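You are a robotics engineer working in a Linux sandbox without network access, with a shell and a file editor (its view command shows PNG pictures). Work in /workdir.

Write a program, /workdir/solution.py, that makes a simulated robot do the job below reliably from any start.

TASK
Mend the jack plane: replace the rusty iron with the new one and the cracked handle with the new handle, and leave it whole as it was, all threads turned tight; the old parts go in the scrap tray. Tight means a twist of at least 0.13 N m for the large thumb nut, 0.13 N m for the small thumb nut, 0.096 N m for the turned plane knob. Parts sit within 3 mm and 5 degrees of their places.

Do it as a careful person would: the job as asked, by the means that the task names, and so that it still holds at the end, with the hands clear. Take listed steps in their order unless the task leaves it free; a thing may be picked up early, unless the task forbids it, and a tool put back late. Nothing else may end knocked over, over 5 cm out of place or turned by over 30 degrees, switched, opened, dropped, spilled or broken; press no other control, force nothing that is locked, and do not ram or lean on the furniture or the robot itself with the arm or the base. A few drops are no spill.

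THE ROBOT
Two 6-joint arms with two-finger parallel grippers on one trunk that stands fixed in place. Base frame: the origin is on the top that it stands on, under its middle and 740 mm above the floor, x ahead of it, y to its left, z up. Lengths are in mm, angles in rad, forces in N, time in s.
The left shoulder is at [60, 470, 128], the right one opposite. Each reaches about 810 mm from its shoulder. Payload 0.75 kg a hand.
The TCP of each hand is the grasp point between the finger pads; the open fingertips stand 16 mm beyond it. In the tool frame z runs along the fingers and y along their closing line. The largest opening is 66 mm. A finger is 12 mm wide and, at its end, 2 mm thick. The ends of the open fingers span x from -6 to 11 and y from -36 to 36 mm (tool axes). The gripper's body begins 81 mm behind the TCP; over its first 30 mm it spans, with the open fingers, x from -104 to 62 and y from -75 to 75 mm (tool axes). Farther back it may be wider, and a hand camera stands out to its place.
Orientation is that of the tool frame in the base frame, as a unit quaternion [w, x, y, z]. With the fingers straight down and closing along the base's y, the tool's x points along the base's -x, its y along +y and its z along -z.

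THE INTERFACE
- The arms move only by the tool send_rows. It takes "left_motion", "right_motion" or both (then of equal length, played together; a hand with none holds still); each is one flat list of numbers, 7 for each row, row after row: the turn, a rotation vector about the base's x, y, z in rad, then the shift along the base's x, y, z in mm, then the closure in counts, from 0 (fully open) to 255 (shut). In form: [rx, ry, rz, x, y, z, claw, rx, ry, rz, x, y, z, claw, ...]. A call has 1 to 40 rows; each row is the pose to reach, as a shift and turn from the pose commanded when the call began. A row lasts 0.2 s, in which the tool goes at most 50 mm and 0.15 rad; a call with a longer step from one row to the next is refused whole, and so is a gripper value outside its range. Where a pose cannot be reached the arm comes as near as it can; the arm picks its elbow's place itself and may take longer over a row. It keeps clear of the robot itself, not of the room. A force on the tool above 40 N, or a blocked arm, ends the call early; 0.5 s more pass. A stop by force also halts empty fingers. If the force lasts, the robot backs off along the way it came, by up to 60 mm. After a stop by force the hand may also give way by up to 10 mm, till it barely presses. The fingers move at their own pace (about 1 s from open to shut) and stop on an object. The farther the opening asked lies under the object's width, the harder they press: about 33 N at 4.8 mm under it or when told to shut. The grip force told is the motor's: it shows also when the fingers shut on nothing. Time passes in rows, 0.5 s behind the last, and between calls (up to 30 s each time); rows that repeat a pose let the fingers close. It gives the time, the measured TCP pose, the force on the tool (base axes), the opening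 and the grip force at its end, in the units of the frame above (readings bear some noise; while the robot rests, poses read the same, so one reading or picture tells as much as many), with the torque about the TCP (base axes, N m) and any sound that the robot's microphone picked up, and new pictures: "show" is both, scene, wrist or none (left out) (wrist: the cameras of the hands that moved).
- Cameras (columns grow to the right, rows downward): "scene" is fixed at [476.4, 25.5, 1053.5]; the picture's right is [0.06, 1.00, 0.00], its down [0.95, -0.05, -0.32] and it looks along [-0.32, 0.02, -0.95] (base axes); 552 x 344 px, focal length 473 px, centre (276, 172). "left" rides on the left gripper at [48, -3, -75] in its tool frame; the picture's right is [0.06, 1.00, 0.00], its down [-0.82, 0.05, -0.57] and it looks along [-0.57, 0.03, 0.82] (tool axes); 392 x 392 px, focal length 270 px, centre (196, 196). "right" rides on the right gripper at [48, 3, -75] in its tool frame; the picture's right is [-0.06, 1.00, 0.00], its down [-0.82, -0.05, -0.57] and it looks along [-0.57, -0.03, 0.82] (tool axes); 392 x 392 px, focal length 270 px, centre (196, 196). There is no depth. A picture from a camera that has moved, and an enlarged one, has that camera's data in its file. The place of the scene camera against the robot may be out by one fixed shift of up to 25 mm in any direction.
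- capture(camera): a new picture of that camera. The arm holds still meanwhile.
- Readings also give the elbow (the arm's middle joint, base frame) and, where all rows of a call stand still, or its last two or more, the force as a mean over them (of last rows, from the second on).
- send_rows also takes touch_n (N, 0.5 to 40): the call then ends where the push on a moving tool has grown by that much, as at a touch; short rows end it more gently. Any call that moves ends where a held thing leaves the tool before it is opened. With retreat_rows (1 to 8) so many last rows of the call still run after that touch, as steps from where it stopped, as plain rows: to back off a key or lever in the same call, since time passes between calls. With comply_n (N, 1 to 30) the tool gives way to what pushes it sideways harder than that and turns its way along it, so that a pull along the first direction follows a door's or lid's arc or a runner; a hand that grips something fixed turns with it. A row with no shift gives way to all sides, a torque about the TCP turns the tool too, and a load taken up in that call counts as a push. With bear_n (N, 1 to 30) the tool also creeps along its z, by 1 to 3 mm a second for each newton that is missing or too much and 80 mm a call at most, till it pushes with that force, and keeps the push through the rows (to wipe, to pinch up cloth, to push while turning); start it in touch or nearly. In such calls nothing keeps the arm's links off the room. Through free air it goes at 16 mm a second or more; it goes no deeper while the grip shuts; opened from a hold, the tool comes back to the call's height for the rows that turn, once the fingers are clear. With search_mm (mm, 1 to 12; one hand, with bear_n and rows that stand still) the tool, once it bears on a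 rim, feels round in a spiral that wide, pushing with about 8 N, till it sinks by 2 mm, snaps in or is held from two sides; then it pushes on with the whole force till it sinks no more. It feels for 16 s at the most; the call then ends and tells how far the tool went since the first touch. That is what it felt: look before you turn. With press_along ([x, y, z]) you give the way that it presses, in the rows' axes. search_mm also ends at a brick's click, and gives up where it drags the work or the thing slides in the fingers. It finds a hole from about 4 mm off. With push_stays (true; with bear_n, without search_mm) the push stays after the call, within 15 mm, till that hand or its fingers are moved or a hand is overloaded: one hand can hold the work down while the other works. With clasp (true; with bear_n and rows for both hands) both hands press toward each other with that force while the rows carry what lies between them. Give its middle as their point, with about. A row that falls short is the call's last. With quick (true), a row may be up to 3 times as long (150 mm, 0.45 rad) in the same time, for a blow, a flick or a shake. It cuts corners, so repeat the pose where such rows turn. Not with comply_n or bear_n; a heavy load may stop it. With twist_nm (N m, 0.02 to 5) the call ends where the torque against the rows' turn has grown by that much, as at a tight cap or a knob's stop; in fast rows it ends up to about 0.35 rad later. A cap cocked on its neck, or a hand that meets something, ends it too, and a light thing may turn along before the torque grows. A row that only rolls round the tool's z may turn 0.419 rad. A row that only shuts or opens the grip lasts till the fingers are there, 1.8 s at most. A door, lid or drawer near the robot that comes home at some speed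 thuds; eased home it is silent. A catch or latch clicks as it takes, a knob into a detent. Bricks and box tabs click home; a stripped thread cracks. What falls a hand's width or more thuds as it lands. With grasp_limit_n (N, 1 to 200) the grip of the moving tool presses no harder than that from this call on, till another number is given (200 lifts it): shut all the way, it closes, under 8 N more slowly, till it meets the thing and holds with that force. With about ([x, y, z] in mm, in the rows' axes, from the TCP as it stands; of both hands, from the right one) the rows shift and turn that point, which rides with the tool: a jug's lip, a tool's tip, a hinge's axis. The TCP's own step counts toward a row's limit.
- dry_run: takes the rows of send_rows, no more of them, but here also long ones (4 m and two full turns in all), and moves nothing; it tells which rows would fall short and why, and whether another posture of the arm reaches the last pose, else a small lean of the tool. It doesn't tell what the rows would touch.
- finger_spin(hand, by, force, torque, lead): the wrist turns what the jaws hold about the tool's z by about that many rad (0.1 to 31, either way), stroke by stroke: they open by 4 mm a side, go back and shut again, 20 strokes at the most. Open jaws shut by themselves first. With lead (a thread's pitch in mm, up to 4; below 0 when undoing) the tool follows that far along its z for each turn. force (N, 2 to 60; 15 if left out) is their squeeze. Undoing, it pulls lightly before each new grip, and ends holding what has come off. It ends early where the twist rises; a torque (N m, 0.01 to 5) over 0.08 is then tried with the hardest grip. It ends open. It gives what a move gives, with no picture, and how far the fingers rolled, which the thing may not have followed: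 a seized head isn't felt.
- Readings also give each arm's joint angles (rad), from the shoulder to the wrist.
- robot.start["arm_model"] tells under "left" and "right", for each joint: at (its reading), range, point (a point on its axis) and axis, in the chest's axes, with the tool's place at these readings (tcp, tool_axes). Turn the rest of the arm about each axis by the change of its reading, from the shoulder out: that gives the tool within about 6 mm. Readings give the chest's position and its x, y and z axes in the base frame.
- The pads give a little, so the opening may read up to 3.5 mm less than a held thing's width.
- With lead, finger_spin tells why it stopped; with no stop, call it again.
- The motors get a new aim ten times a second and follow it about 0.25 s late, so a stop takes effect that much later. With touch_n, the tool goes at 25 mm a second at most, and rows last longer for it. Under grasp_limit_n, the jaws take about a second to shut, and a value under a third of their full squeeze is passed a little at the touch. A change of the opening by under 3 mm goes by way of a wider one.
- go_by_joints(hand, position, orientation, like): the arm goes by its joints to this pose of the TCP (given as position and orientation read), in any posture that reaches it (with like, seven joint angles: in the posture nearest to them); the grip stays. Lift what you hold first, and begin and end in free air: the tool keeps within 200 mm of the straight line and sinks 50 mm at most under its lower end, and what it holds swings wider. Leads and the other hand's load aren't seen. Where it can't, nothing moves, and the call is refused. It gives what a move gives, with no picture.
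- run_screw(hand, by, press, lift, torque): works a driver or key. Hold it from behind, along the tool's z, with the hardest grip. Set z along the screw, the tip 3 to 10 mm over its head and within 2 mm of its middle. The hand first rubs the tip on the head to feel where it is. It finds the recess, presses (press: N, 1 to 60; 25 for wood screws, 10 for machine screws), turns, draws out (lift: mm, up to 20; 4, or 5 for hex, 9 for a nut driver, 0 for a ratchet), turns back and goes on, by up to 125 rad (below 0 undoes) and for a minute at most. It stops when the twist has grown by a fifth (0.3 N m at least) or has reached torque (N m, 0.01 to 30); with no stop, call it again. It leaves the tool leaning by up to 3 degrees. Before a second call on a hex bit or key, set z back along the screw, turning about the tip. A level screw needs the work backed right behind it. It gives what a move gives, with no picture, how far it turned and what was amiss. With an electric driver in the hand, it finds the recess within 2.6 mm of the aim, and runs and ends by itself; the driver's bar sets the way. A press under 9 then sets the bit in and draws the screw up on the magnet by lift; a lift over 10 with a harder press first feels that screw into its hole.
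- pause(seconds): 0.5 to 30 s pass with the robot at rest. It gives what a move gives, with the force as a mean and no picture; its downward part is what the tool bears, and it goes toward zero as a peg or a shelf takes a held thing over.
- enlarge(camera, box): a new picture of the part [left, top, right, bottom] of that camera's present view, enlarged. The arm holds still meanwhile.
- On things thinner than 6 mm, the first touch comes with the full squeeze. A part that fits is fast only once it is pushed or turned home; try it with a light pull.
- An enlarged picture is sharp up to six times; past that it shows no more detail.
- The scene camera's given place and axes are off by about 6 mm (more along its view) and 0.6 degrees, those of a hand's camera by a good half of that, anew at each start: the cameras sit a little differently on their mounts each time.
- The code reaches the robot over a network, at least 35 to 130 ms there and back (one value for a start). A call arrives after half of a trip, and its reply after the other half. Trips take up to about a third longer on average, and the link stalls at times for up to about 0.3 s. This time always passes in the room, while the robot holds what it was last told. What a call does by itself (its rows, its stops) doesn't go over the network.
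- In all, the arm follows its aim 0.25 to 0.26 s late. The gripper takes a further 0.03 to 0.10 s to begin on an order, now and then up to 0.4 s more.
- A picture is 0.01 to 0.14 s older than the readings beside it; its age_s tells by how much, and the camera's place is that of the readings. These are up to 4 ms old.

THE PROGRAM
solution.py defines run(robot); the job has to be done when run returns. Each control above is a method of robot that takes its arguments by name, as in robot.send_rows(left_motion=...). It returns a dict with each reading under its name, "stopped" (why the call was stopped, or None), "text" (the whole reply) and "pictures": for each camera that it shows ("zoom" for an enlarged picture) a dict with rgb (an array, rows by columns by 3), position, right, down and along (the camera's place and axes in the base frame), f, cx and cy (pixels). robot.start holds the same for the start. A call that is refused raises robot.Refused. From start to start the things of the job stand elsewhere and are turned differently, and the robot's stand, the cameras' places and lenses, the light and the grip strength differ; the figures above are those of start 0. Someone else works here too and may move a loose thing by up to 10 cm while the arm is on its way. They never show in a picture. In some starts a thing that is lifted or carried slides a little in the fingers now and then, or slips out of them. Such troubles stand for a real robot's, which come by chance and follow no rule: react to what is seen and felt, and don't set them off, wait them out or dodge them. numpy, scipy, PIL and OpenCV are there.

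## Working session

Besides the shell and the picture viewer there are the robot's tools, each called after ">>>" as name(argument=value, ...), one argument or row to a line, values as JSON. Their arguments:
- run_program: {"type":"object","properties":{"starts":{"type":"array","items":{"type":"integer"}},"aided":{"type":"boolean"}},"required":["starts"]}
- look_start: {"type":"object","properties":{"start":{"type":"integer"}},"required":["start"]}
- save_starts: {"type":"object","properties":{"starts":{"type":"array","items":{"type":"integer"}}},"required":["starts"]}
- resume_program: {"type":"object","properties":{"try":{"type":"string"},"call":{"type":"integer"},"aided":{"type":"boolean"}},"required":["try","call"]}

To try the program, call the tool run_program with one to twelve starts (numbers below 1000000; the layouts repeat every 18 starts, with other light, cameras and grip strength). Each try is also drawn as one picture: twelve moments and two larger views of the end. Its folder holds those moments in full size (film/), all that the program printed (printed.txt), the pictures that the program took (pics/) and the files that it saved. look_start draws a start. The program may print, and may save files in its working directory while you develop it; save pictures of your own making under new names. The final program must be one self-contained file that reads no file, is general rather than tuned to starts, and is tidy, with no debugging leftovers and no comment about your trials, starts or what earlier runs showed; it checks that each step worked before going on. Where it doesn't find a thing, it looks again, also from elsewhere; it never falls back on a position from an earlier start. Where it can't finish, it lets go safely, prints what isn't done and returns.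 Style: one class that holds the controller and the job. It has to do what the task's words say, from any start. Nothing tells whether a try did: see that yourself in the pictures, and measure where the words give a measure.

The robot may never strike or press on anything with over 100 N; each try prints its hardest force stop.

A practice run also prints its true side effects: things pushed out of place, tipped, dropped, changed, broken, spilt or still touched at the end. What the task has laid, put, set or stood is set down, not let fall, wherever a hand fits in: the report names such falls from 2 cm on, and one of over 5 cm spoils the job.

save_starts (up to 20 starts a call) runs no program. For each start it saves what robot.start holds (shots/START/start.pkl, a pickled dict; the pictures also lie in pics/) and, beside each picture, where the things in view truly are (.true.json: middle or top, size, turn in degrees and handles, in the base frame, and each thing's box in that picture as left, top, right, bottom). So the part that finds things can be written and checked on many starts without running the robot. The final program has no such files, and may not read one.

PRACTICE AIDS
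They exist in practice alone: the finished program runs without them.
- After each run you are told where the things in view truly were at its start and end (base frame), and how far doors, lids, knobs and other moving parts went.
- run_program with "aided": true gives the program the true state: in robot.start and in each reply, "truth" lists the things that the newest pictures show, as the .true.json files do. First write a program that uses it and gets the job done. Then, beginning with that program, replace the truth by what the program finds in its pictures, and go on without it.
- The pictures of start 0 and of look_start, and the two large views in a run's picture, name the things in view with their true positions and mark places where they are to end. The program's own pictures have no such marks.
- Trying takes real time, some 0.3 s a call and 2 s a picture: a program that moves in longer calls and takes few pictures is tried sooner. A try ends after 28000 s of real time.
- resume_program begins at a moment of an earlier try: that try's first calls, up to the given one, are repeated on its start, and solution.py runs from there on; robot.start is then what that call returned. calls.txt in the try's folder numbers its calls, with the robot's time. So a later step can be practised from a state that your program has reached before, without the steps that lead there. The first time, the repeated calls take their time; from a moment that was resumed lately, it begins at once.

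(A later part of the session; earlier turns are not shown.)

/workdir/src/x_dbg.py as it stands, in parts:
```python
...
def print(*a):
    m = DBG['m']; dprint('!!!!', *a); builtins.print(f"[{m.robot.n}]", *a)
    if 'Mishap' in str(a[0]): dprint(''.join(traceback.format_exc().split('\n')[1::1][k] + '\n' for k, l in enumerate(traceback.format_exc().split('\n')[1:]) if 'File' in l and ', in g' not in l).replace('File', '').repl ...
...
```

```bash
cd /workdir && rm -rf src_v5 && cp -r src src_v5 && grep -n "truth\|open(\|pickle\|np.load\|imwrite" solution.py | head; md5sum solution.py
```

```text
ab482e12f3ed67d8f730581b8f43ce1d  solution.py
```

>>> run_program(
  starts=[221,222,224,225,226,227,228,229,231,232,235,241],
)

```text
start 221: the program ran to its end; ended at 1456 s after 699 calls; force stops 0; side effects: none; picture: runs/047_start221/film.png
truly, at the start (base frame, mm): jack plane middle [136.0, 35.0, 54.0], turned 94.0 degrees; new iron middle [227.0, 298.0, 14.0], turned 101.0 degrees; lever cap middle [137.0, 12.0, 26.0], turned 94.0 degrees; new handle middle [39.0, 89.0, 47.0], turned 176.0 degrees; turned plane knob middle [143.0, -85.0, 32.0], turned 94.0 degrees; large thumb nut middle [137.0, 19.0, 50.0], turned 94.0 degrees; small thumb nut middle [130.0, 132.0, 107.0], turned 94.0 degrees; rusty iron middle [137.0, 18.0, 16.0], turned 94.0 degrees; cracked handle middle [130.0, 132.0, 53.0], turned 94.0 degrees; iron rest middle [197.0, 293.0, 6.0], turned 101.0 degrees; scrap tray middle [160.0, -230.0, 14.0], turned 90.0 degrees
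truly, at the end (base frame, mm): jack plane middle [136.0, 40.0, 54.0], turned 92.0 degrees; new iron middle [136.0, 23.0, 16.0], turned 92.0 degrees; lever cap middle [137.0, 17.0, 26.0], turned 92.0 degrees; new handle middle [134.0, 138.0, 53.0], turned 92.0 degrees; turned plane knob middle [141.0, -80.0, 32.0], turned 92.0 degrees; large thumb nut middle [137.0, 24.0, 50.0], turned 126.0 degrees; small thumb nut middle [133.0, 138.0, 107.0], turned -145.0 degrees; rusty iron middle [99.0, -229.0, 6.0], turned 90.0 degrees; cracked handle middle [207.0, -190.0, 51.0], turned 0.0 degrees; scrap top [160.0, -230.0, 4.0], turned 90.0 degrees; iron rest middle [197.0, 293.0, 6.0], turned 101.0 degrees; scrap tray middle [160.0, -230.0, 14.0], turned 90.0 degrees
The plane is mended.

start 222: the program ran to its end; ended at 1627 s after 797 calls; force stops 0; side effects: none; picture: runs/047_start222/film.png
truly, at the start (base frame, mm): jack plane middle [133.0, 35.0, 54.0], turned 104.0 degrees; new iron middle [266.0, 297.0, 14.0], turned 75.0 degrees; lever cap middle [138.0, 13.0, 26.0], turned 104.0 degrees; new handle middle [269.0, 170.0, 47.0], turned -165.0 degrees; turned plane knob middle [161.0, -82.0, 32.0], turned 104.0 degrees; large thumb nut middle [137.0, 19.0, 50.0], turned 104.0 degrees; small thumb nut middle [110.0, 130.0, 107.0], turned 104.0 degrees; rusty iron middle [137.0, 18.0, 16.0], turned 104.0 degrees; cracked handle middle [110.0, 130.0, 53.0], turned 104.0 degrees; scrap top [160.0, -230.0, 4.0], turned 90.0 degrees; iron rest middle [237.0, 305.0, 6.0], turned 75.0 degrees; scrap tray middle [160.0, -230.0, 14.0], turned 90.0 degrees
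truly, at the end (base frame, mm): jack plane middle [131.0, 44.0, 54.0], turned 103.0 degrees; new iron middle [135.0, 27.0, 16.0], turned 103.0 degrees; lever cap middle [137.0, 21.0, 26.0], turned 103.0 degrees; new handle middle [110.0, 139.0, 53.0], turned 102.0 degrees; turned plane knob middle [158.0, -74.0, 32.0], turned 103.0 degrees; large thumb nut middle [135.0, 28.0, 50.0], turned -106.0 degrees; small thumb nut middle [110.0, 139.0, 107.0], turned -143.0 degrees; rusty iron middle [100.0, -231.0, 6.0], turned 90.0 degrees; cracked handle middle [205.0, -191.0, 51.0], turned 0.0 degrees; scrap top [160.0, -230.0, 4.0], turned 90.0 degrees; iron rest middle [237.0, 305.0, 6.0], turned 75.0 degrees; scrap tray middle [160.0, -230.0, 14.0], turned 90.0 degrees
Mishap: the large nut is not where it was.
The plane is mended.

start 224: the program ran to its end; ended at 1819 s after 890 calls; force stops 0; side effects: none; picture: runs/047_start224/film.png
truly, at the start (base frame, mm): jack plane middle [135.0, 18.0, 54.0], turned 102.0 degrees; new iron middle [242.0, 252.0, 14.0], turned 69.0 degrees; lever cap middle [140.0, -4.0, 26.0], turned 102.0 degrees; new handle middle [275.0, -43.0, 47.0], turned 35.0 degrees; turned plane knob middle [160.0, -100.0, 32.0], turned 102.0 degrees; large thumb nut middle [139.0, 2.0, 50.0], turned 102.0 degrees; small thumb nut middle [116.0, 114.0, 107.0], turned 102.0 degrees; rusty iron middle [139.0, 1.0, 16.0], turned 102.0 degrees; cracked handle middle [116.0, 114.0, 53.0], turned 102.0 degrees; scrap top [210.0, -280.0, 4.0], turned 90.0 degrees; scrap tray middle [210.0, -280.0, 14.0], turned 90.0 degrees; iron rest middle [214.0, 263.0, 6.0], turned 69.0 degrees
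truly, at the end (base frame, mm): jack plane middle [132.0, 34.0, 54.0], turned 100.0 degrees; new iron middle [135.0, 18.0, 16.0], turned 100.0 degrees; lever cap middle [137.0, 12.0, 26.0], turned 101.0 degrees; new handle middle [114.0, 131.0, 53.0], turned 101.0 degrees; turned plane knob middle [154.0, -84.0, 32.0], turned 100.0 degrees; large thumb nut middle [135.0, 19.0, 50.0], turned 144.0 degrees; small thumb nut middle [114.0, 131.0, 107.0], turned 78.0 degrees; rusty iron middle [257.0, -278.0, 6.0], turned -90.0 degrees; cracked handle middle [166.0, -296.0, 51.0], turned -89.0 degrees; scrap top [210.0, -280.0, 4.0], turned 90.0 degrees; scrap tray middle [210.0, -280.0, 14.0], turned 90.0 degrees; iron rest middle [214.0, 260.0, 6.0], turned 69.0 degrees
Mishap: the left arm stopped in row 8 (left hand): the held thing left the tool; the commanded pose is now the measured one.
Mishap: the right arm stopped in row 8 (right hand): the held thing left the tool; the commanded pose is now the measured one.
Mishap: the left arm stopped in row 7 (left hand): the held thing left the tool; the commanded pose is now the measured one.
The plane is mended.

start 225: the program ran to its end; ended at 1663 s after 771 calls; force stops 0; side effects: none; picture: runs/047_start225/film.png
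truly, at the start (base frame, mm): jack plane middle [161.0, 48.0, 54.0], turned 75.0 degrees; new iron middle [186.0, 310.0, 14.0], turned 72.0 degrees; lever cap middle [155.0, 26.0, 26.0], turned 75.0 degrees; new handle middle [2.0, 132.0, 47.0], turned -26.0 degrees; turned plane knob middle [130.0, -68.0, 32.0], turned 75.0 degrees; large thumb nut middle [157.0, 33.0, 50.0], turned 75.0 degrees; small thumb nut middle [187.0, 143.0, 107.0], turned 75.0 degrees; rusty iron middle [157.0, 32.0, 16.0], turned 75.0 degrees; cracked handle middle [187.0, 143.0, 53.0], turned 75.0 degrees; scrap tray middle [160.0, -230.0, 14.0], turned 90.0 degrees; iron rest middle [158.0, 319.0, 6.0], turned 72.0 degrees
truly, at the end (base frame, mm): jack plane middle [161.0, 55.0, 54.0], turned 72.0 degrees; new iron middle [156.0, 38.0, 16.0], turned 72.0 degrees; lever cap middle [153.0, 33.0, 26.0], turned 72.0 degrees; new handle middle [191.0, 148.0, 53.0], turned 72.0 degrees; turned plane knob middle [124.0, -59.0, 32.0], turned 72.0 degrees; large thumb nut middle [156.0, 40.0, 50.0], turned 71.0 degrees; small thumb nut middle [191.0, 148.0, 107.0], turned 72.0 degrees; rusty iron middle [221.0, -232.0, 6.0], turned -90.0 degrees; cracked handle middle [113.0, -192.0, 51.0], turned 0.0 degrees; scrap top [160.0, -230.0, 4.0], turned 90.0 degrees; iron rest middle [158.0, 319.0, 6.0], turned 72.0 degrees; scrap tray middle [160.0, -230.0, 14.0], turned 90.0 degrees
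Mishap: the left arm stopped in row 37 (left hand): the held thing left the tool; the commanded pose is now the measured one.
The plane is mended.

start 226: the program ran to its end; ended at 1550 s after 708 calls; force stops 0; side effects: none; picture: runs/047_start226/film.png
truly, at the start (base frame, mm): jack plane middle [169.0, 76.0, 54.0], turned 87.0 degrees; new iron middle [267.0, 362.0, 14.0], turned 101.0 degrees; lever cap middle [168.0, 53.0, 26.0], turned 87.0 degrees; new handle middle [48.0, 234.0, 47.0], turned 34.0 degrees; turned plane knob middle [164.0, -44.0, 32.0], turned 87.0 degrees; large thumb nut middle [168.0, 60.0, 50.0], turned 87.0 degrees; small thumb nut middle [174.0, 174.0, 107.0], turned 87.0 degrees; rusty iron middle [168.0, 59.0, 16.0], turned 87.0 degrees; cracked handle middle [174.0, 174.0, 53.0], turned 87.0 degrees; scrap top [160.0, -230.0, 4.0], turned 90.0 degrees; iron rest middle [238.0, 356.0, 6.0], turned 101.0 degrees; scrap tray middle [160.0, -230.0, 14.0], turned 90.0 degrees
truly, at the end (base frame, mm): jack plane middle [170.0, 83.0, 54.0], turned 86.0 degrees; new iron middle [169.0, 65.0, 16.0], turned 86.0 degrees; lever cap middle [168.0, 59.0, 26.0], turned 86.0 degrees; new handle middle [177.0, 181.0, 53.0], turned 86.0 degrees; turned plane knob middle [161.0, -37.0, 32.0], turned 86.0 degrees; large thumb nut middle [168.0, 67.0, 50.0], turned 122.0 degrees; small thumb nut middle [176.0, 181.0, 107.0], turned -166.0 degrees; rusty iron middle [223.0, -228.0, 6.0], turned 90.0 degrees; cracked handle middle [160.0, -244.0, 51.0], turned 90.0 degrees; scrap top [159.0, -230.0, 4.0], turned 90.0 degrees; iron rest middle [238.0, 356.0, 6.0], turned 101.0 degrees; scrap tray middle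 [159.0, -230.0, 14.0], turned 90.0 degrees
The plane is mended.

start 227: the program ran to its end; ended at 1642 s after 810 calls; force stops 0; side effects: none; picture: runs/047_start227/film.png
truly, at the start (base frame, mm): jack plane middle [150.0, 79.0, 54.0], turned 78.0 degrees; new iron middle [183.0, 350.0, 14.0], turned 108.0 degrees; lever cap middle [145.0, 57.0, 26.0], turned 78.0 degrees; new handle middle [20.0, 242.0, 47.0], turned -101.0 degrees; turned plane knob middle [125.0, -39.0, 32.0], turned 78.0 degrees; large thumb nut middle [147.0, 63.0, 50.0], turned 78.0 degrees; small thumb nut middle [171.0, 174.0, 107.0], turned 78.0 degrees; rusty iron middle [147.0, 62.0, 16.0], turned 78.0 degrees; cracked handle middle [171.0, 174.0, 53.0], turned 78.0 degrees; scrap top [160.0, -230.0, 4.0], turned 90.0 degrees; iron rest middle [155.0, 341.0, 6.0], turned 108.0 degrees; scrap tray middle [160.0, -230.0, 14.0], turned 90.0 degrees
truly, at the end (base frame, mm): jack plane middle [149.0, 94.0, 54.0], turned 78.0 degrees; new iron middle [146.0, 77.0, 16.0], turned 78.0 degrees; lever cap middle [145.0, 71.0, 26.0], turned 78.0 degrees; new handle middle [169.0, 190.0, 53.0], turned 78.0 degrees; turned plane knob middle [124.0, -23.0, 32.0], turned 78.0 degrees; large thumb nut middle [145.0, 78.0, 50.0], turned 98.0 degrees; small thumb nut middle [169.0, 190.0, 107.0], turned -32.0 degrees; rusty iron middle [222.0, -228.0, 6.0], turned -90.0 degrees; cracked handle middle [161.0, -244.0, 51.0], turned 91.0 degrees; scrap top [160.0, -230.0, 4.0], turned 90.0 degrees; iron rest middle [155.0, 341.0, 6.0], turned 108.0 degrees; scrap tray middle [160.0, -230.0, 14.0], turned 90.0 degrees
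The plane is mended.

start 228: the program ran to its end; ended at 1737 s after 854 calls; force stops 0; side effects: none; picture: runs/047_start228/film.png
truly, at the start (base frame, mm): jack plane middle [114.0, -17.0, 54.0], turned 82.0 degrees; new iron middle [115.0, 311.0, 14.0], turned 84.0 degrees; lever cap middle [111.0, -40.0, 26.0], turned 82.0 degrees; new handle middle [-5.0, 156.0, 47.0], turned -178.0 degrees; turned plane knob middle [97.0, -136.0, 32.0], turned 82.0 degrees; large thumb nut middle [112.0, -33.0, 50.0], turned 82.0 degrees; small thumb nut middle [128.0, 80.0, 107.0], turned 82.0 degrees; rusty iron middle [112.0, -34.0, 16.0], turned 82.0 degrees; cracked handle middle [128.0, 80.0, 53.0], turned 82.0 degrees; scrap top [160.0, -280.0, 4.0], turned 90.0 degrees; scrap tray middle [160.0, -280.0, 14.0], turned 90.0 degrees; iron rest middle [85.0, 314.0, 6.0], turned 84.0 degrees
truly, at the end (base frame, mm): jack plane middle [113.0, -13.0, 54.0], turned 83.0 degrees; new iron middle [110.0, -30.0, 16.0], turned 83.0 degrees; lever cap middle [110.0, -37.0, 26.0], turned 83.0 degrees; new handle middle [126.0, 83.0, 53.0], turned 83.0 degrees; turned plane knob middle [98.0, -133.0, 32.0], turned 83.0 degrees; large thumb nut middle [111.0, -29.0, 50.0], turned 87.0 degrees; small thumb nut middle [125.0, 84.0, 107.0], turned 16.0 degrees; rusty iron middle [206.0, -280.0, 6.0], turned 91.0 degrees; cracked handle middle [114.0, -237.0, 51.0], turned -179.0 degrees; scrap top [160.0, -280.0, 4.0], turned 90.0 degrees; scrap tray middle [160.0, -280.0, 14.0], turned 90.0 degrees; iron rest middle [85.0, 314.0, 6.0], turned 84.0 degrees
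The plane is mended.

start 229: the program ran to its end; ended at 1534 s after 747 calls; force stops 0; side effects: none; picture: runs/047_start229/film.png
truly, at the start (base frame, mm): jack plane middle [164.0, 83.0, 54.0], turned 107.0 degrees; new iron middle [301.0, 309.0, 14.0], turned 82.0 degrees; lever cap middle [170.0, 61.0, 26.0], turned 107.0 degrees; new handle middle [127.0, 333.0, 47.0], turned -109.0 degrees; turned plane knob middle [198.0, -32.0, 32.0], turned 107.0 degrees; large thumb nut middle [168.0, 67.0, 50.0], turned 107.0 degrees; small thumb nut middle [135.0, 176.0, 107.0], turned 107.0 degrees; rusty iron middle [168.0, 67.0, 16.0], turned 107.0 degrees; cracked handle middle [135.0, 176.0, 53.0], turned 107.0 degrees; iron rest middle [272.0, 313.0, 6.0], turned 82.0 degrees; scrap tray middle [210.0, -230.0, 14.0], turned 90.0 degrees
truly, at the end (base frame, mm): jack plane middle [163.0, 91.0, 54.0], turned 104.0 degrees; new iron middle [166.0, 74.0, 16.0], turned 104.0 degrees; lever cap middle [168.0, 68.0, 26.0], turned 104.0 degrees; new handle middle [140.0, 185.0, 53.0], turned 104.0 degrees; turned plane knob middle [192.0, -26.0, 32.0], turned 104.0 degrees; large thumb nut middle [166.0, 75.0, 50.0], turned 131.0 degrees; small thumb nut middle [139.0, 186.0, 107.0], turned -126.0 degrees; rusty iron middle [271.0, -230.0, 6.0], turned -90.0 degrees; cracked handle middle [211.0, -246.0, 51.0], turned 90.0 degrees; scrap top [210.0, -230.0, 4.0], turned 90.0 degrees; iron rest middle [272.0, 313.0, 6.0], turned 82.0 degrees; scrap tray middle [210.0, -230.0, 14.0], turned 90.0 degrees
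The plane is mended.

start 231: the program ran to its end; ended at 1646 s after 791 calls; force stops 0; side effects: none; picture: runs/047_start231/film.png
truly, at the start (base frame, mm): jack plane middle [139.0, 92.0, 54.0], turned 78.0 degrees; new iron middle [262.0, 335.0, 14.0], turned 89.0 degrees; lever cap middle [135.0, 70.0, 26.0], turned 78.0 degrees; new handle middle [91.0, 114.0, 30.0], turned 141.0 degrees; turned plane knob middle [115.0, -26.0, 32.0], turned 78.0 degrees; large thumb nut middle [136.0, 76.0, 50.0], turned 78.0 degrees; small thumb nut middle [159.0, 188.0, 107.0], turned 78.0 degrees; rusty iron middle [136.0, 75.0, 16.0], turned 78.0 degrees; cracked handle middle [159.0, 188.0, 53.0], turned 78.0 degrees; scrap top [160.0, -230.0, 4.0], turned 90.0 degrees; iron rest middle [232.0, 336.0, 6.0], turned 89.0 degrees; scrap tray middle [160.0, -230.0, 14.0], turned 90.0 degrees
truly, at the end (base frame, mm): jack plane middle [140.0, 103.0, 54.0], turned 78.0 degrees; new iron middle [136.0, 86.0, 15.0], turned 77.0 degrees; lever cap middle [135.0, 80.0, 26.0], turned 77.0 degrees; new handle middle [161.0, 198.0, 53.0], turned 78.0 degrees; turned plane knob middle [114.0, -15.0, 32.0], turned 78.0 degrees; large thumb nut middle [136.0, 87.0, 50.0], turned 119.0 degrees; small thumb nut middle [161.0, 198.0, 107.0], turned 109.0 degrees; rusty iron middle [100.0, -227.0, 6.0], turned 90.0 degrees; cracked handle middle [205.0, -190.0, 51.0], turned 0.0 degrees; scrap top [160.0, -230.0, 4.0], turned 90.0 degrees; iron rest middle [232.0, 336.0, 6.0], turned 89.0 degrees; scrap tray middle [160.0, -230.0, 14.0], turned 90.0 degrees
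The plane is mended.

start 232: the program ran to its end; ended at 1604 s after 781 calls; force stops 0; side effects: none; picture: runs/047_start232/film.png
truly, at the start (base frame, mm): jack plane middle [198.0, -7.0, 54.0], turned 97.0 degrees; new iron middle [209.0, 346.0, 14.0], turned 106.0 degrees; lever cap middle [201.0, -29.0, 26.0], turned 97.0 degrees; new handle middle [58.0, 128.0, 47.0], turned -160.0 degrees; turned plane knob middle [214.0, -126.0, 32.0], turned 97.0 degrees; large thumb nut middle [200.0, -23.0, 50.0], turned 97.0 degrees; small thumb nut middle [185.0, 90.0, 107.0], turned 97.0 degrees; rusty iron middle [200.0, -23.0, 16.0], turned 97.0 degrees; cracked handle middle [185.0, 90.0, 53.0], turned 97.0 degrees; scrap top [210.0, -280.0, 4.0], turned 90.0 degrees; scrap tray middle [210.0, -280.0, 14.0], turned 90.0 degrees; iron rest middle [180.0, 337.0, 6.0], turned 106.0 degrees
truly, at the end (base frame, mm): jack plane middle [192.0, -3.0, 54.0], turned 98.0 degrees; new iron middle [194.0, -20.0, 16.0], turned 98.0 degrees; lever cap middle [196.0, -25.0, 26.0], turned 98.0 degrees; new handle middle [179.0, 94.0, 53.0], turned 98.0 degrees; turned plane knob middle [208.0, -122.0, 32.0], turned 98.0 degrees; large thumb nut middle [194.0, -19.0, 50.0], turned -179.0 degrees; small thumb nut middle [179.0, 94.0, 107.0], turned -147.0 degrees; rusty iron middle [273.0, -282.0, 6.0], turned 90.0 degrees; cracked handle middle [164.0, -293.0, 51.0], turned 180.0 degrees; scrap top [210.0, -280.0, 4.0], turned 90.0 degrees; iron rest middle [180.0, 337.0, 6.0], turned 106.0 degrees; scrap tray middle [210.0, -280.0, 14.0], turned 90.0 degrees
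The plane is mended.

start 235: the program ran to its end; ended at 1731 s after 846 calls; force stops 0; side effects: none; picture: runs/047_start235/film.png
truly, at the start (base frame, mm): jack plane middle [103.0, 66.0, 54.0], turned 95.0 degrees; new iron middle [253.0, 254.0, 14.0], turned 120.0 degrees; lever cap middle [105.0, 43.0, 26.0], turned 95.0 degrees; new handle middle [217.0, 258.0, 28.0], turned -143.0 degrees; turned plane knob middle [113.0, -54.0, 32.0], turned 95.0 degrees; large thumb nut middle [104.0, 50.0, 50.0], turned 95.0 degrees; small thumb nut middle [95.0, 164.0, 107.0], turned 95.0 degrees; rusty iron middle [104.0, 49.0, 16.0], turned 95.0 degrees; cracked handle middle [95.0, 164.0, 53.0], turned 95.0 degrees; scrap top [160.0, -230.0, 4.0], turned 90.0 degrees; iron rest middle [228.0, 239.0, 6.0], turned 120.0 degrees; scrap tray middle [160.0, -230.0, 14.0], turned 90.0 degrees
truly, at the end (base frame, mm): jack plane middle [103.0, 71.0, 54.0], turned 95.0 degrees; new iron middle [105.0, 54.0, 16.0], turned 95.0 degrees; lever cap middle [106.0, 48.0, 26.0], turned 95.0 degrees; new handle middle [94.0, 168.0, 53.0], turned 95.0 degrees; turned plane knob middle [113.0, -48.0, 32.0], turned 95.0 degrees; large thumb nut middle [104.0, 55.0, 50.0], turned 80.0 degrees; small thumb nut middle [94.0, 169.0, 107.0], turned -166.0 degrees; rusty iron middle [222.0, -228.0, 6.0], turned 90.0 degrees; cracked handle middle [161.0, -244.0, 51.0], turned -90.0 degrees; scrap top [159.0, -230.0, 4.0], turned 90.0 degrees; iron rest middle [228.0, 239.0, 6.0], turned 120.0 degrees; scrap tray middle [159.0, -230.0, 14.0], turned 90.0 degrees
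The plane is mended.

start 241: the program ran to its end; ended at 1570 s after 772 calls; force stops 0; side effects: none; picture: runs/047_start241/film.png
truly, at the start (base frame, mm): jack plane middle [111.0, -23.0, 54.0], turned -94.0 degrees; new iron middle [36.0, -264.0, 14.0], turned -114.0 degrees; lever cap middle [113.0, -1.0, 26.0], turned -94.0 degrees; new handle middle [208.0, -319.0, 47.0], turned 31.0 degrees; turned plane knob middle [120.0, 96.0, 32.0], turned -94.0 degrees; large thumb nut middle [113.0, -7.0, 50.0], turned -94.0 degrees; small thumb nut middle [104.0, -121.0, 107.0], turned -94.0 degrees; rusty iron middle [113.0, -7.0, 16.0], turned -94.0 degrees; cracked handle middle [104.0, -121.0, 53.0], turned -94.0 degrees; plane leaflet middle [333.0, 23.0, 133.0], turned -90.0 degrees; scrap tray middle [40.0, 230.0, 14.0], turned -90.0 degrees; iron rest middle [63.0, -277.0, 6.0], turned -114.0 degrees
truly, at the end (base frame, mm): jack plane middle [111.0, -34.0, 54.0], turned -95.0 degrees; new iron middle [113.0, -16.0, 15.0], turned -95.0 degrees; lever cap middle [113.0, -11.0, 26.0], turned -95.0 degrees; new handle middle [102.0, -131.0, 53.0], turned -94.0 degrees; turned plane knob middle [122.0, 86.0, 32.0], turned -95.0 degrees; large thumb nut middle [112.0, -18.0, 50.0], turned -25.0 degrees; small thumb nut middle [102.0, -131.0, 107.0], turned -145.0 degrees; cracked handle middle [85.0, 209.0, 51.0], turned 180.0 degrees; iron rest middle [63.0, -277.0, 6.0], turned -114.0 degrees
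The plane is mended.
```

```bash
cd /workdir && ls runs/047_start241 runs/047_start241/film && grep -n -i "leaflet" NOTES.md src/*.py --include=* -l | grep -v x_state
```

```text
runs/047_start241:
calls.txt
film
film.png
pics
printed.txt
solution.py

runs/047_start241/film:
00_0s.png
01_42s.png
02_89s.png
03_178s.png
04_270s.png
05_374s.png
06_513s.png
07_719s.png
08_935s.png
09_1154s.png
10_1357s.png
11_1570s.png
src/d_job.py
```

View /workdir/runs/047_start241/film.png

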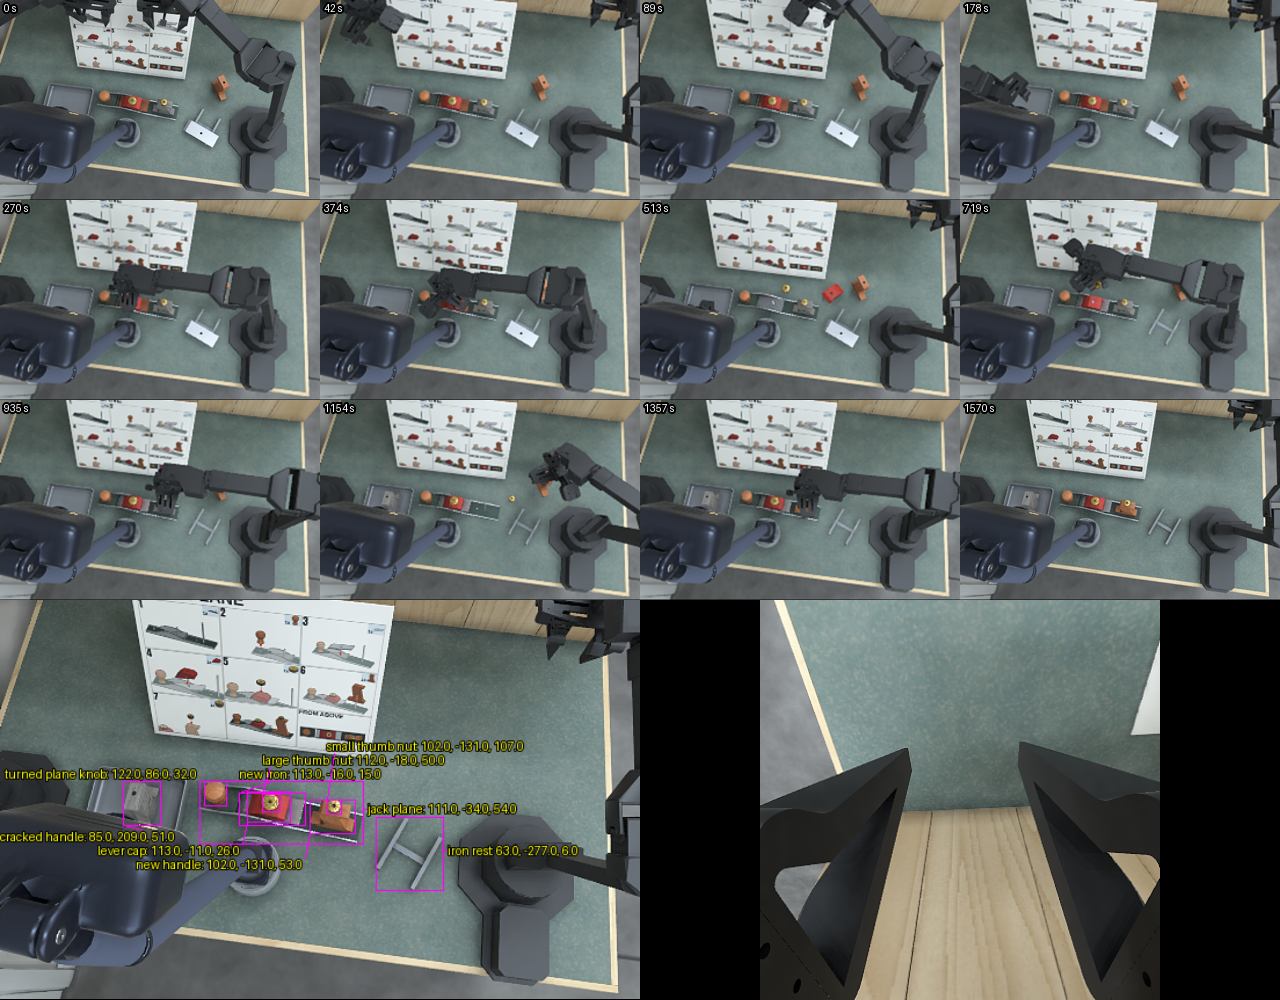

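View /workdir/runs/047_start224/film.png

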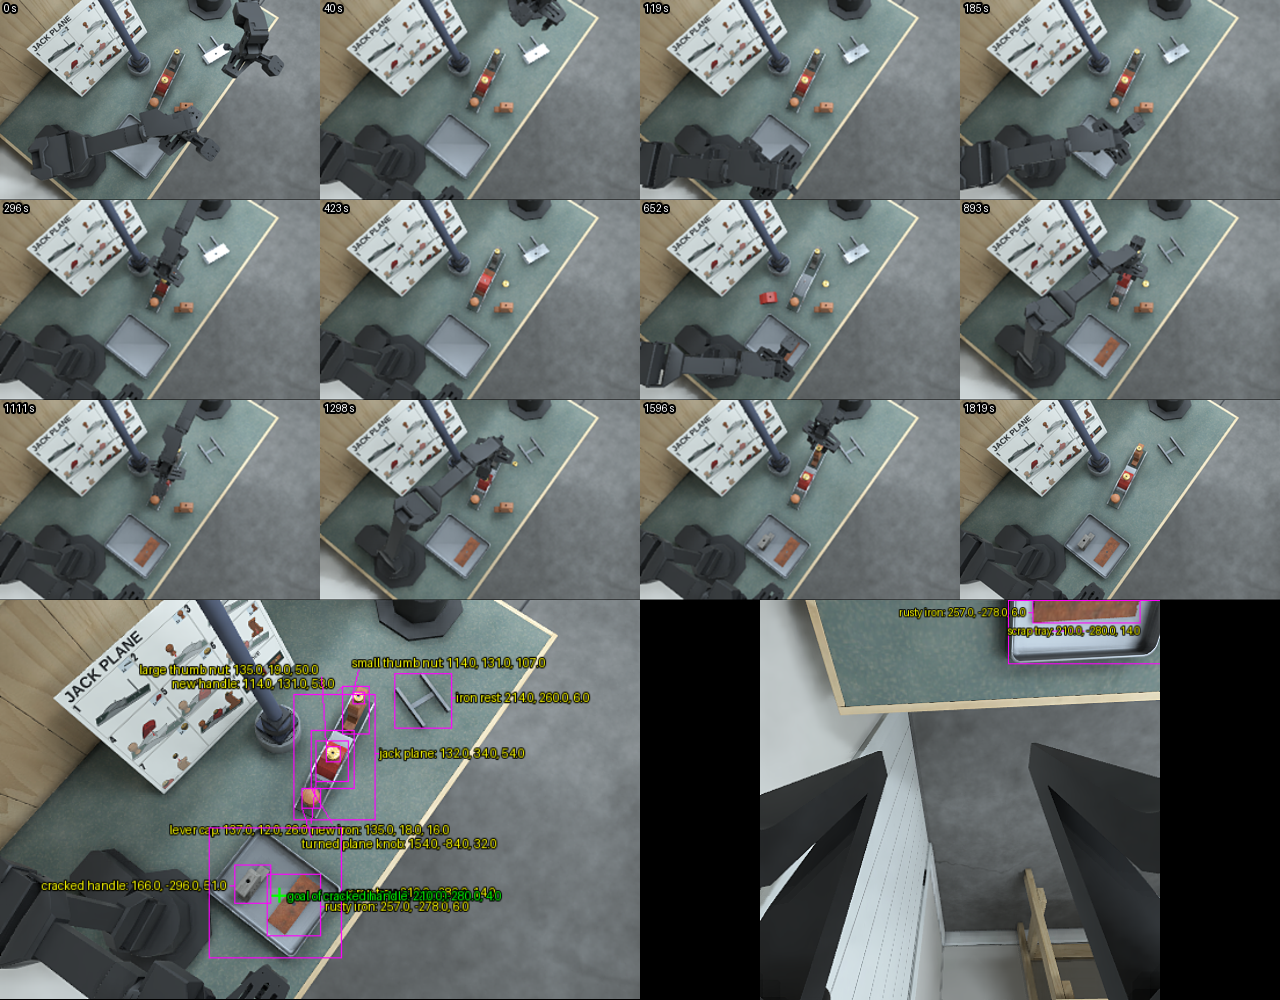

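```bash
cd /workdir && ls runs/047_start241/pics | wc -l; ls runs/047_start241/pics | grep left | grep png | tail -30 | tr '\n' ' '; echo; tail -3 runs/047_start241/calls.txt | cut -c1-200; cat runs/047_start241/printed.txt; cat mont.py
```

```text
332
005_left.png 007_left.png 010_left.png 024_left.png 026_left.png 030_left.png 033_left.png 035_left.png 070_left.png 073_left.png 076_left.png 079_left.png 084_left.png 086_left.png 222_left.png 224_left.png 226_left.png 236_left.png 238_left.png 247_left.png 551_left.png 553_left.png 555_left.png 568_left.png 570_left.png 579_left.png 757_left.png 759_left.png 761_left.png 770_left.png 
770 1563.9 s send_rows
771 1564.7 s send_rows
772 1570.5 s send_rows
The plane is mended.
import sys, numpy as np
from PIL import Image
out=sys.argv[1]; n=int(sys.argv[2]); fs=sys.argv[3:]
ims=[Image.open(f).convert('RGB') for f in fs]
w=max(i.width for i in ims); h=max(i.height for i in ims)
M=Image.new('RGB',(w*n,h*((len(ims)+n-1)//n)))
for k,i in enumerate(ims): M.paste(i,((k%n)*w,(k//n)*h))
import os
k=float(os.environ.get("S",1)); M.resize((int(M.width*k),int(M.height*k)),Image.LANCZOS).save(out)
```

```bash
cd /workdir && cat > chk047.py <<'EOF'
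import numpy as np
# plane, iron, cap, handle, knob, large, small : (x, y, z, yaw) at the start (old parts) and at the end
D = {
221: ([(136,35,54,94),(137,18,16,94),(137,12,26,94),(130,132,53,94),(143,-85,32,94),(137,19,50,0),(130,132,107,0)],
      [(136,40,54,92),(136,23,16,92),(137,17,26,92),(134,138,53,92),(141,-80,32,92),(137,24,50,0),(133,138,107,0)]),
222: ([(133,35,54,104),(137,18,16,104),(138,13,26,104),(110,130,53,104),(161,-82,32,104),(137,19,50,0),(110,130,107,0)],
      [(131,44,54,103),(135,27,16,103),(137,21,26,103),(110,139,53,102),(158,-74,32,103),(135,28,50,0),(110,139,107,0)]),
224: ([(135,18,54,102),(139,1,16,102),(140,-4,26,102),(116,114,53,102),(160,-100,32,102),(139,2,50,0),(116,114,107,0)],
      [(132,34,54,100),(135,18,16,100),(137,12,26,101),(114,131,53,101),(154,-84,32,100),(135,19,50,0),(114,131,107,0)]),
225: ([(161,48,54,75),(157,32,16,75),(155,26,26,75),(187,143,53,75),(130,-68,32,75),(157,33,50,0),(187,143,107,0)],
      [(161,55,54,72),(156,38,16,72),(153,33,26,72),(191,148,53,72),(124,-59,32,72),(156,40,50,0),(191,148,107,0)]),
226: ([(169,76,54,87),(168,59,16,87),(168,53,26,87),(174,174,53,87),(164,-44,32,87),(168,60,50,0),(174,174,107,0)],
      [(170,83,54,86),(169,65,16,86),(168,59,26,86),(177,181,53,86),(161,-37,32,86),(168,67,50,0),(176,181,107,0)]),
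227: ([(150,79,54,78),(147,62,16,78),(145,57,26,78),(171,174,53,78),(125,-39,32,78),(147,63,50,0),(171,174,107,0)],
      [(149,94,54,78),(146,77,16,78),(145,71,26,78),(169,190,53,78),(124,-23,32,78),(145,78,50,0),(169,190,107,0)]),
228: ([(114,-17,54,82),(112,-34,16,82),(111,-40,26,82),(128,80,53,82),(97,-136,32,82),(112,-33,50,0),(128,80,107,0)],
      [(113,-13,54,83),(110,-30,16,83),(110,-37,26,83),(126,83,53,83),(98,-133,32,83),(111,-29,50,0),(125,84,107,0)]),
229: ([(164,83,54,107),(168,67,16,107),(170,61,26,107),(135,176,53,107),(198,-32,32,107),(168,67,50,0),(135,176,107,0)],
      [(163,91,54,104),(166,74,16,104),(168,68,26,104),(140,185,53,104),(192,-26,32,104),(166,75,50,0),(139,186,107,0)]),
231: ([(139,92,54,78),(136,75,16,78),(135,70,26,78),(159,188,53,78),(115,-26,32,78),(136,76,50,0),(159,188,107,0)],
      [(140,103,54,78),(136,86,15,77),(135,80,26,77),(161,198,53,78),(114,-15,32,78),(136,87,50,0),(161,198,107,0)]),
232: ([(198,-7,54,97),(200,-23,16,97),(201,-29,26,97),(185,90,53,97),(214,-126,32,97),(200,-23,50,0),(185,90,107,0)],
      [(192,-3,54,98),(194,-20,16,98),(196,-25,26,98),(179,94,53,98),(208,-122,32,98),(194,-19,50,0),(179,94,107,0)]),
235: ([(103,66,54,95),(104,49,16,95),(105,43,26,95),(95,164,53,95),(113,-54,32,95),(104,50,50,0),(95,164,107,0)],
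      [(103,71,54,95),(105,54,16,95),(106,48,26,95),(94,168,53,95),(113,-48,32,95),(104,55,50,0),(94,169,107,0)]),
241: ([(111,-23,54,-94),(113,-7,16,-94),(113,-1,26,-94),(104,-121,53,-94),(120,96,32,-94),(113,-7,50,0),(104,-121,107,0)],
      [(111,-34,54,-95),(113,-16,15,-95),(113,-11,26,-95),(102,-131,53,-94),(122,86,32,-95),(112,-18,50,0),(102,-131,107,0)]),
}
def local(rows):
    r = np.array(rows, float)
    axis = r[6, :2] - r[4, :2]; axis /= np.linalg.norm(axis)
    mid = (r[6, :2] + r[4, :2]) / 2
    d = r[1:, :2] - mid
    return np.c_[d @ axis, d @ [-axis[1], axis[0]], r[1:, 2]], r[1:4, 3] - r[0, 3]
for k, (a, b) in D.items():
    (pa, ya), (pb, yb) = local(a), local(b)
    print(k, "off mm (iron cap handle knob large small)", np.linalg.norm(pb - pa, axis=1).round(1), "deg", yb - ya,
          "plane moved %.0f mm" % np.hypot(*(np.subtract(b[0], a[0])[:2])))
EOF
python3 chk047.py
```

```text
221 off mm (iron cap handle knob large small) [1.5 0.5 1.1 0.4 0.6 0.4] deg [0. 0. 0.] plane moved 5 mm
222 off mm (iron cap handle knob large small) [0.7 0.8 0.1 0.1 0.7 0.1] deg [ 0.  0. -1.] plane moved 9 mm
224 off mm (iron cap handle knob large small) [0.5 1.3 0.1 0.1 0.5 0.1] deg [0. 1. 1.] plane moved 16 mm
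225 off mm (iron cap handle knob large small) [1.1 0.5 0.5 0.5 0.2 0.5] deg [0. 0. 0.] plane moved 7 mm
226 off mm (iron cap handle knob large small) [1.9 1.3 1.  0.1 0.6 0.1] deg [0. 0. 0.] plane moved 7 mm
227 off mm (iron cap handle knob large small) [1.1 2.5 0.1 0.1 1.1 0.1] deg [0. 0. 0.] plane moved 15 mm
228 off mm (iron cap handle knob large small) [1.2 0.5 1.3 0.2 0.5 0.2] deg [0. 0. 0.] plane moved 4 mm
229 off mm (iron cap handle knob large small) [1.2 1.  1.  0.6 0.8 0.6] deg [0. 0. 0.] plane moved 8 mm
231 off mm (iron cap handle knob large small) [1.2 0.6 0.2 0.2 0.6 0.2] deg [-1. -1.  0.] plane moved 11 mm
232 off mm (iron cap handle knob large small) [1. 1. 0. 0. 0. 0.] deg [0. 0. 0.] plane moved 7 mm
235 off mm (iron cap handle knob large small) [1.6 1.5 1.5 0.5 0.7 0.5] deg [0. 0. 0.] plane moved 5 mm
241 off mm (iron cap handle knob large small) [1.4 0.2 0.2 0.2 1.5 0.2] deg [0. 0. 1.] plane moved 11 mm
```

```bash
cd /workdir && P=runs/047_start241/pics; python3 mont.py m.png 3 $P/247_left.png $P/570_left.png $P/579_left.png $P/757_left.png $P/761_left.png $P/770_left.png
```

```text
(no output)
```

View /workdir/m.png

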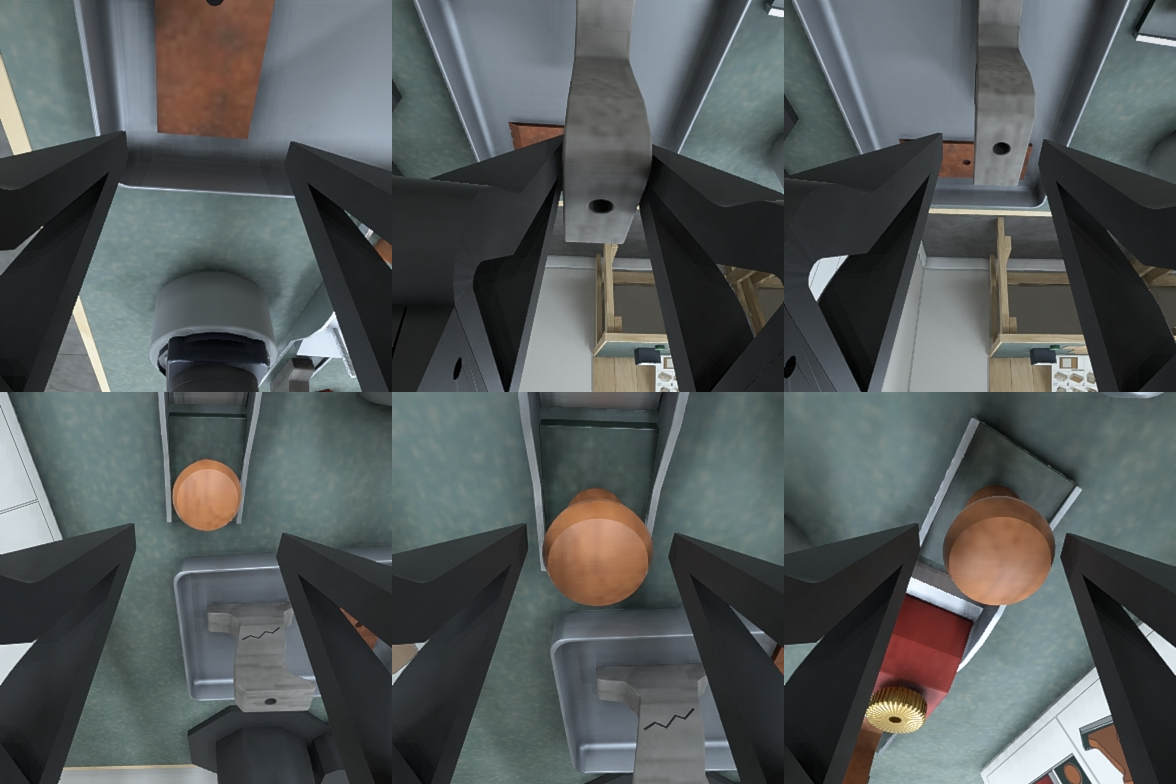

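```bash
cd /workdir && cat src/x_probe.py && cat build.sh && grep -n "def tighten" -A48 src/e_work.py && grep -n "def wring" -A32 src/e_work.py
```

```text
def after(m):
    def yaw(name):
        T = {t['name']: t for t in m.now['truth'] if 'centre' in t}
        return (T[TN[name]]['yaw'] - T['jack plane']['yaw']) % 360
    for name in ("large nut", "small nut"):
        if name not in m.fitted: continue
        DBG['part'] = name
        hand, low, high = m.wrist_for(name)
        m.approach(hand, name, m.round_grip(hand, name, 0.3))
        m.close(hand, name, PARTS[name]["width"])
        m.photo(hand); y0 = yaw(name); out = []
        for k in range(5):
            for i in range(4):
                m.send(hand, [m.aims[hand] - np.clip((0.1 + 0.04 * k - m.now[hand + '_torque'][2]) / 14, -0.005, 0.02) * np.eye(6)[5]] * 2); out.append(f"{m.now[hand + '_torque'][2]:.2f}")
            m.photo(hand); out.append(f"[{(y0 - yaw(name) + 180) % 360 - 180:.0f}]")
        dprint('PROBE', name, ' '.join(out))
        m.set_opening(hand, PARTS[name]["width"] + GAPE); m.rise(hand, 40)
    m.park(m.busy)
#!/bin/bash
# build.sh [dev files...]: concatenates the sources; extra files are appended for development
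cd /workdir; cat src/0_head.py src/a_geom.py src/b_parts.py $(ls src/c_find.py 2>/dev/null) src/d_job.py src/e_work.py "$@" > solution.py; python3 -m py_compile solution.py && wc -l solution.py
460:    def tighten(self, hand, name, angle):
461-        """Turns a nut or the knob in short strokes with the full grip; tells whether it has got tight.
462-
463-        It has once it bears twice the twist that it needs, or, where the fingers slip before that, a third
464-        more than it needs in several strokes."""
465-        needed, firm = PARTS[name]["torque"], 0
466-        for stroke in range(8):
467-            self.regrip(hand, name, angle)
468-            twist = self.wring(hand, needed)
469-            self.turns[name] -= (angle - self.joints(hand)[5]) / (2 * np.pi)
470-            firm += twist > 1.35 * needed
471-            if twist >= 2 * needed or firm == 4:
472-                self.set_opening(hand, PARTS[name]["width"] + GAPE)
473-                self.rise(hand, 35)
474-                return True
475-            if stroke > 0 and twist < 0.6 * needed:
476-                break
477-        return False
478-
479-    # ----------------------------------------------------------------------- the steps
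480-    def stand_up(self, name):
481-        if tilt(self.place_of(name)) > 10 or self.held:
482-            self.pictures = []
483-            self.lay_out(name, self.place_of(name)[:2, 3])
484-
485-    def set_aside(self, name):
486-        if name in self.fitted and name in self.turns:
487-            self.unscrew(name)
488-        if not self.lies_ready(name):
489-            self.lay_out(name, self.place_of(name)[:2, 3])
490-
491-    def scrap(self, name):
492-        """Takes an old part to the tray, if need be by way of a spot that the other hand reaches."""
493-        if self.in_tray(name):
494-            return
495-        spots = self.tray_spots(name, posture(name, self.place_of(name))[0])
496-        if not self.move(name, spots, 3 if self.on_bolt(name) else np.inf, support="tray"):
497-            spots = self.tray_spots(name, PARTS[name]["lying"])
498-            self.lay_out(name, (self.places["tray"] + self.place_of(name))[:2, 3] / 2,
499-                         lambda place: self.plan(name, spots, place=place))
500-            self.move(name, spots, support="tray")
501-        if not self.in_tray(name):
502-            raise RuntimeError(f"the {name} is not in the tray")
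503-
504-    def fit(self, name):
505-        """Puts an iron, the cap or a handle over its bolt and down on its seat."""
506-        if name in self.fitted:
507-            return
508-        entry, hand = PARTS[name]["entry"], self.fetch(name, [self.places["plane"] @ PARTS[name]["seat"]])
451:    def wring(self, hand, needed):
452-        """Turns the wrist on in steps that shrink as the twist grows; gives the greatest twist that lasted."""
453-        twists = [0.0] * 4
454-        while len(twists) < 22 and np.mean(twists[-4:]) < 2 * needed:
455-            step = np.clip(1000 * (3.3 * needed - twists[-1]) / STIFFNESS[5], 0, 0.025)
456-            self.send(hand, [self.aims[hand] - step * np.eye(6)[5]] * 2)
457-            twists.append(self.now[hand + "_torque"][2])
458-        return np.convolve(twists, np.ones(4) / 4).max()
459-
460-    def tighten(self, hand, name, angle):
461-        """Turns a nut or the knob in short strokes with the full grip; tells whether it has got tight.
462-
463-        It has once it bears twice the twist that it needs, or, where the fingers slip before that, a third
464-        more than it needs in several strokes."""
465-        needed, firm = PARTS[name]["torque"], 0
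466-        for stroke in range(8):
467-            self.regrip(hand, name, angle)
468-            twist = self.wring(hand, needed)
469-            self.turns[name] -= (angle - self.joints(hand)[5]) / (2 * np.pi)
470-            firm += twist > 1.35 * needed
471-            if twist >= 2 * needed or firm == 4:
472-                self.set_opening(hand, PARTS[name]["width"] + GAPE)
473-                self.rise(hand, 35)
474-                return True
475-            if stroke > 0 and twist < 0.6 * needed:
476-                break
477-        return False
478-
479-    # ----------------------------------------------------------------------- the steps
480-    def stand_up(self, name):
481-        if tilt(self.place_of(name)) > 10 or self.held:
482-            self.pictures = []
483-            self.lay_out(name, self.place_of(name)[:2, 3])
```

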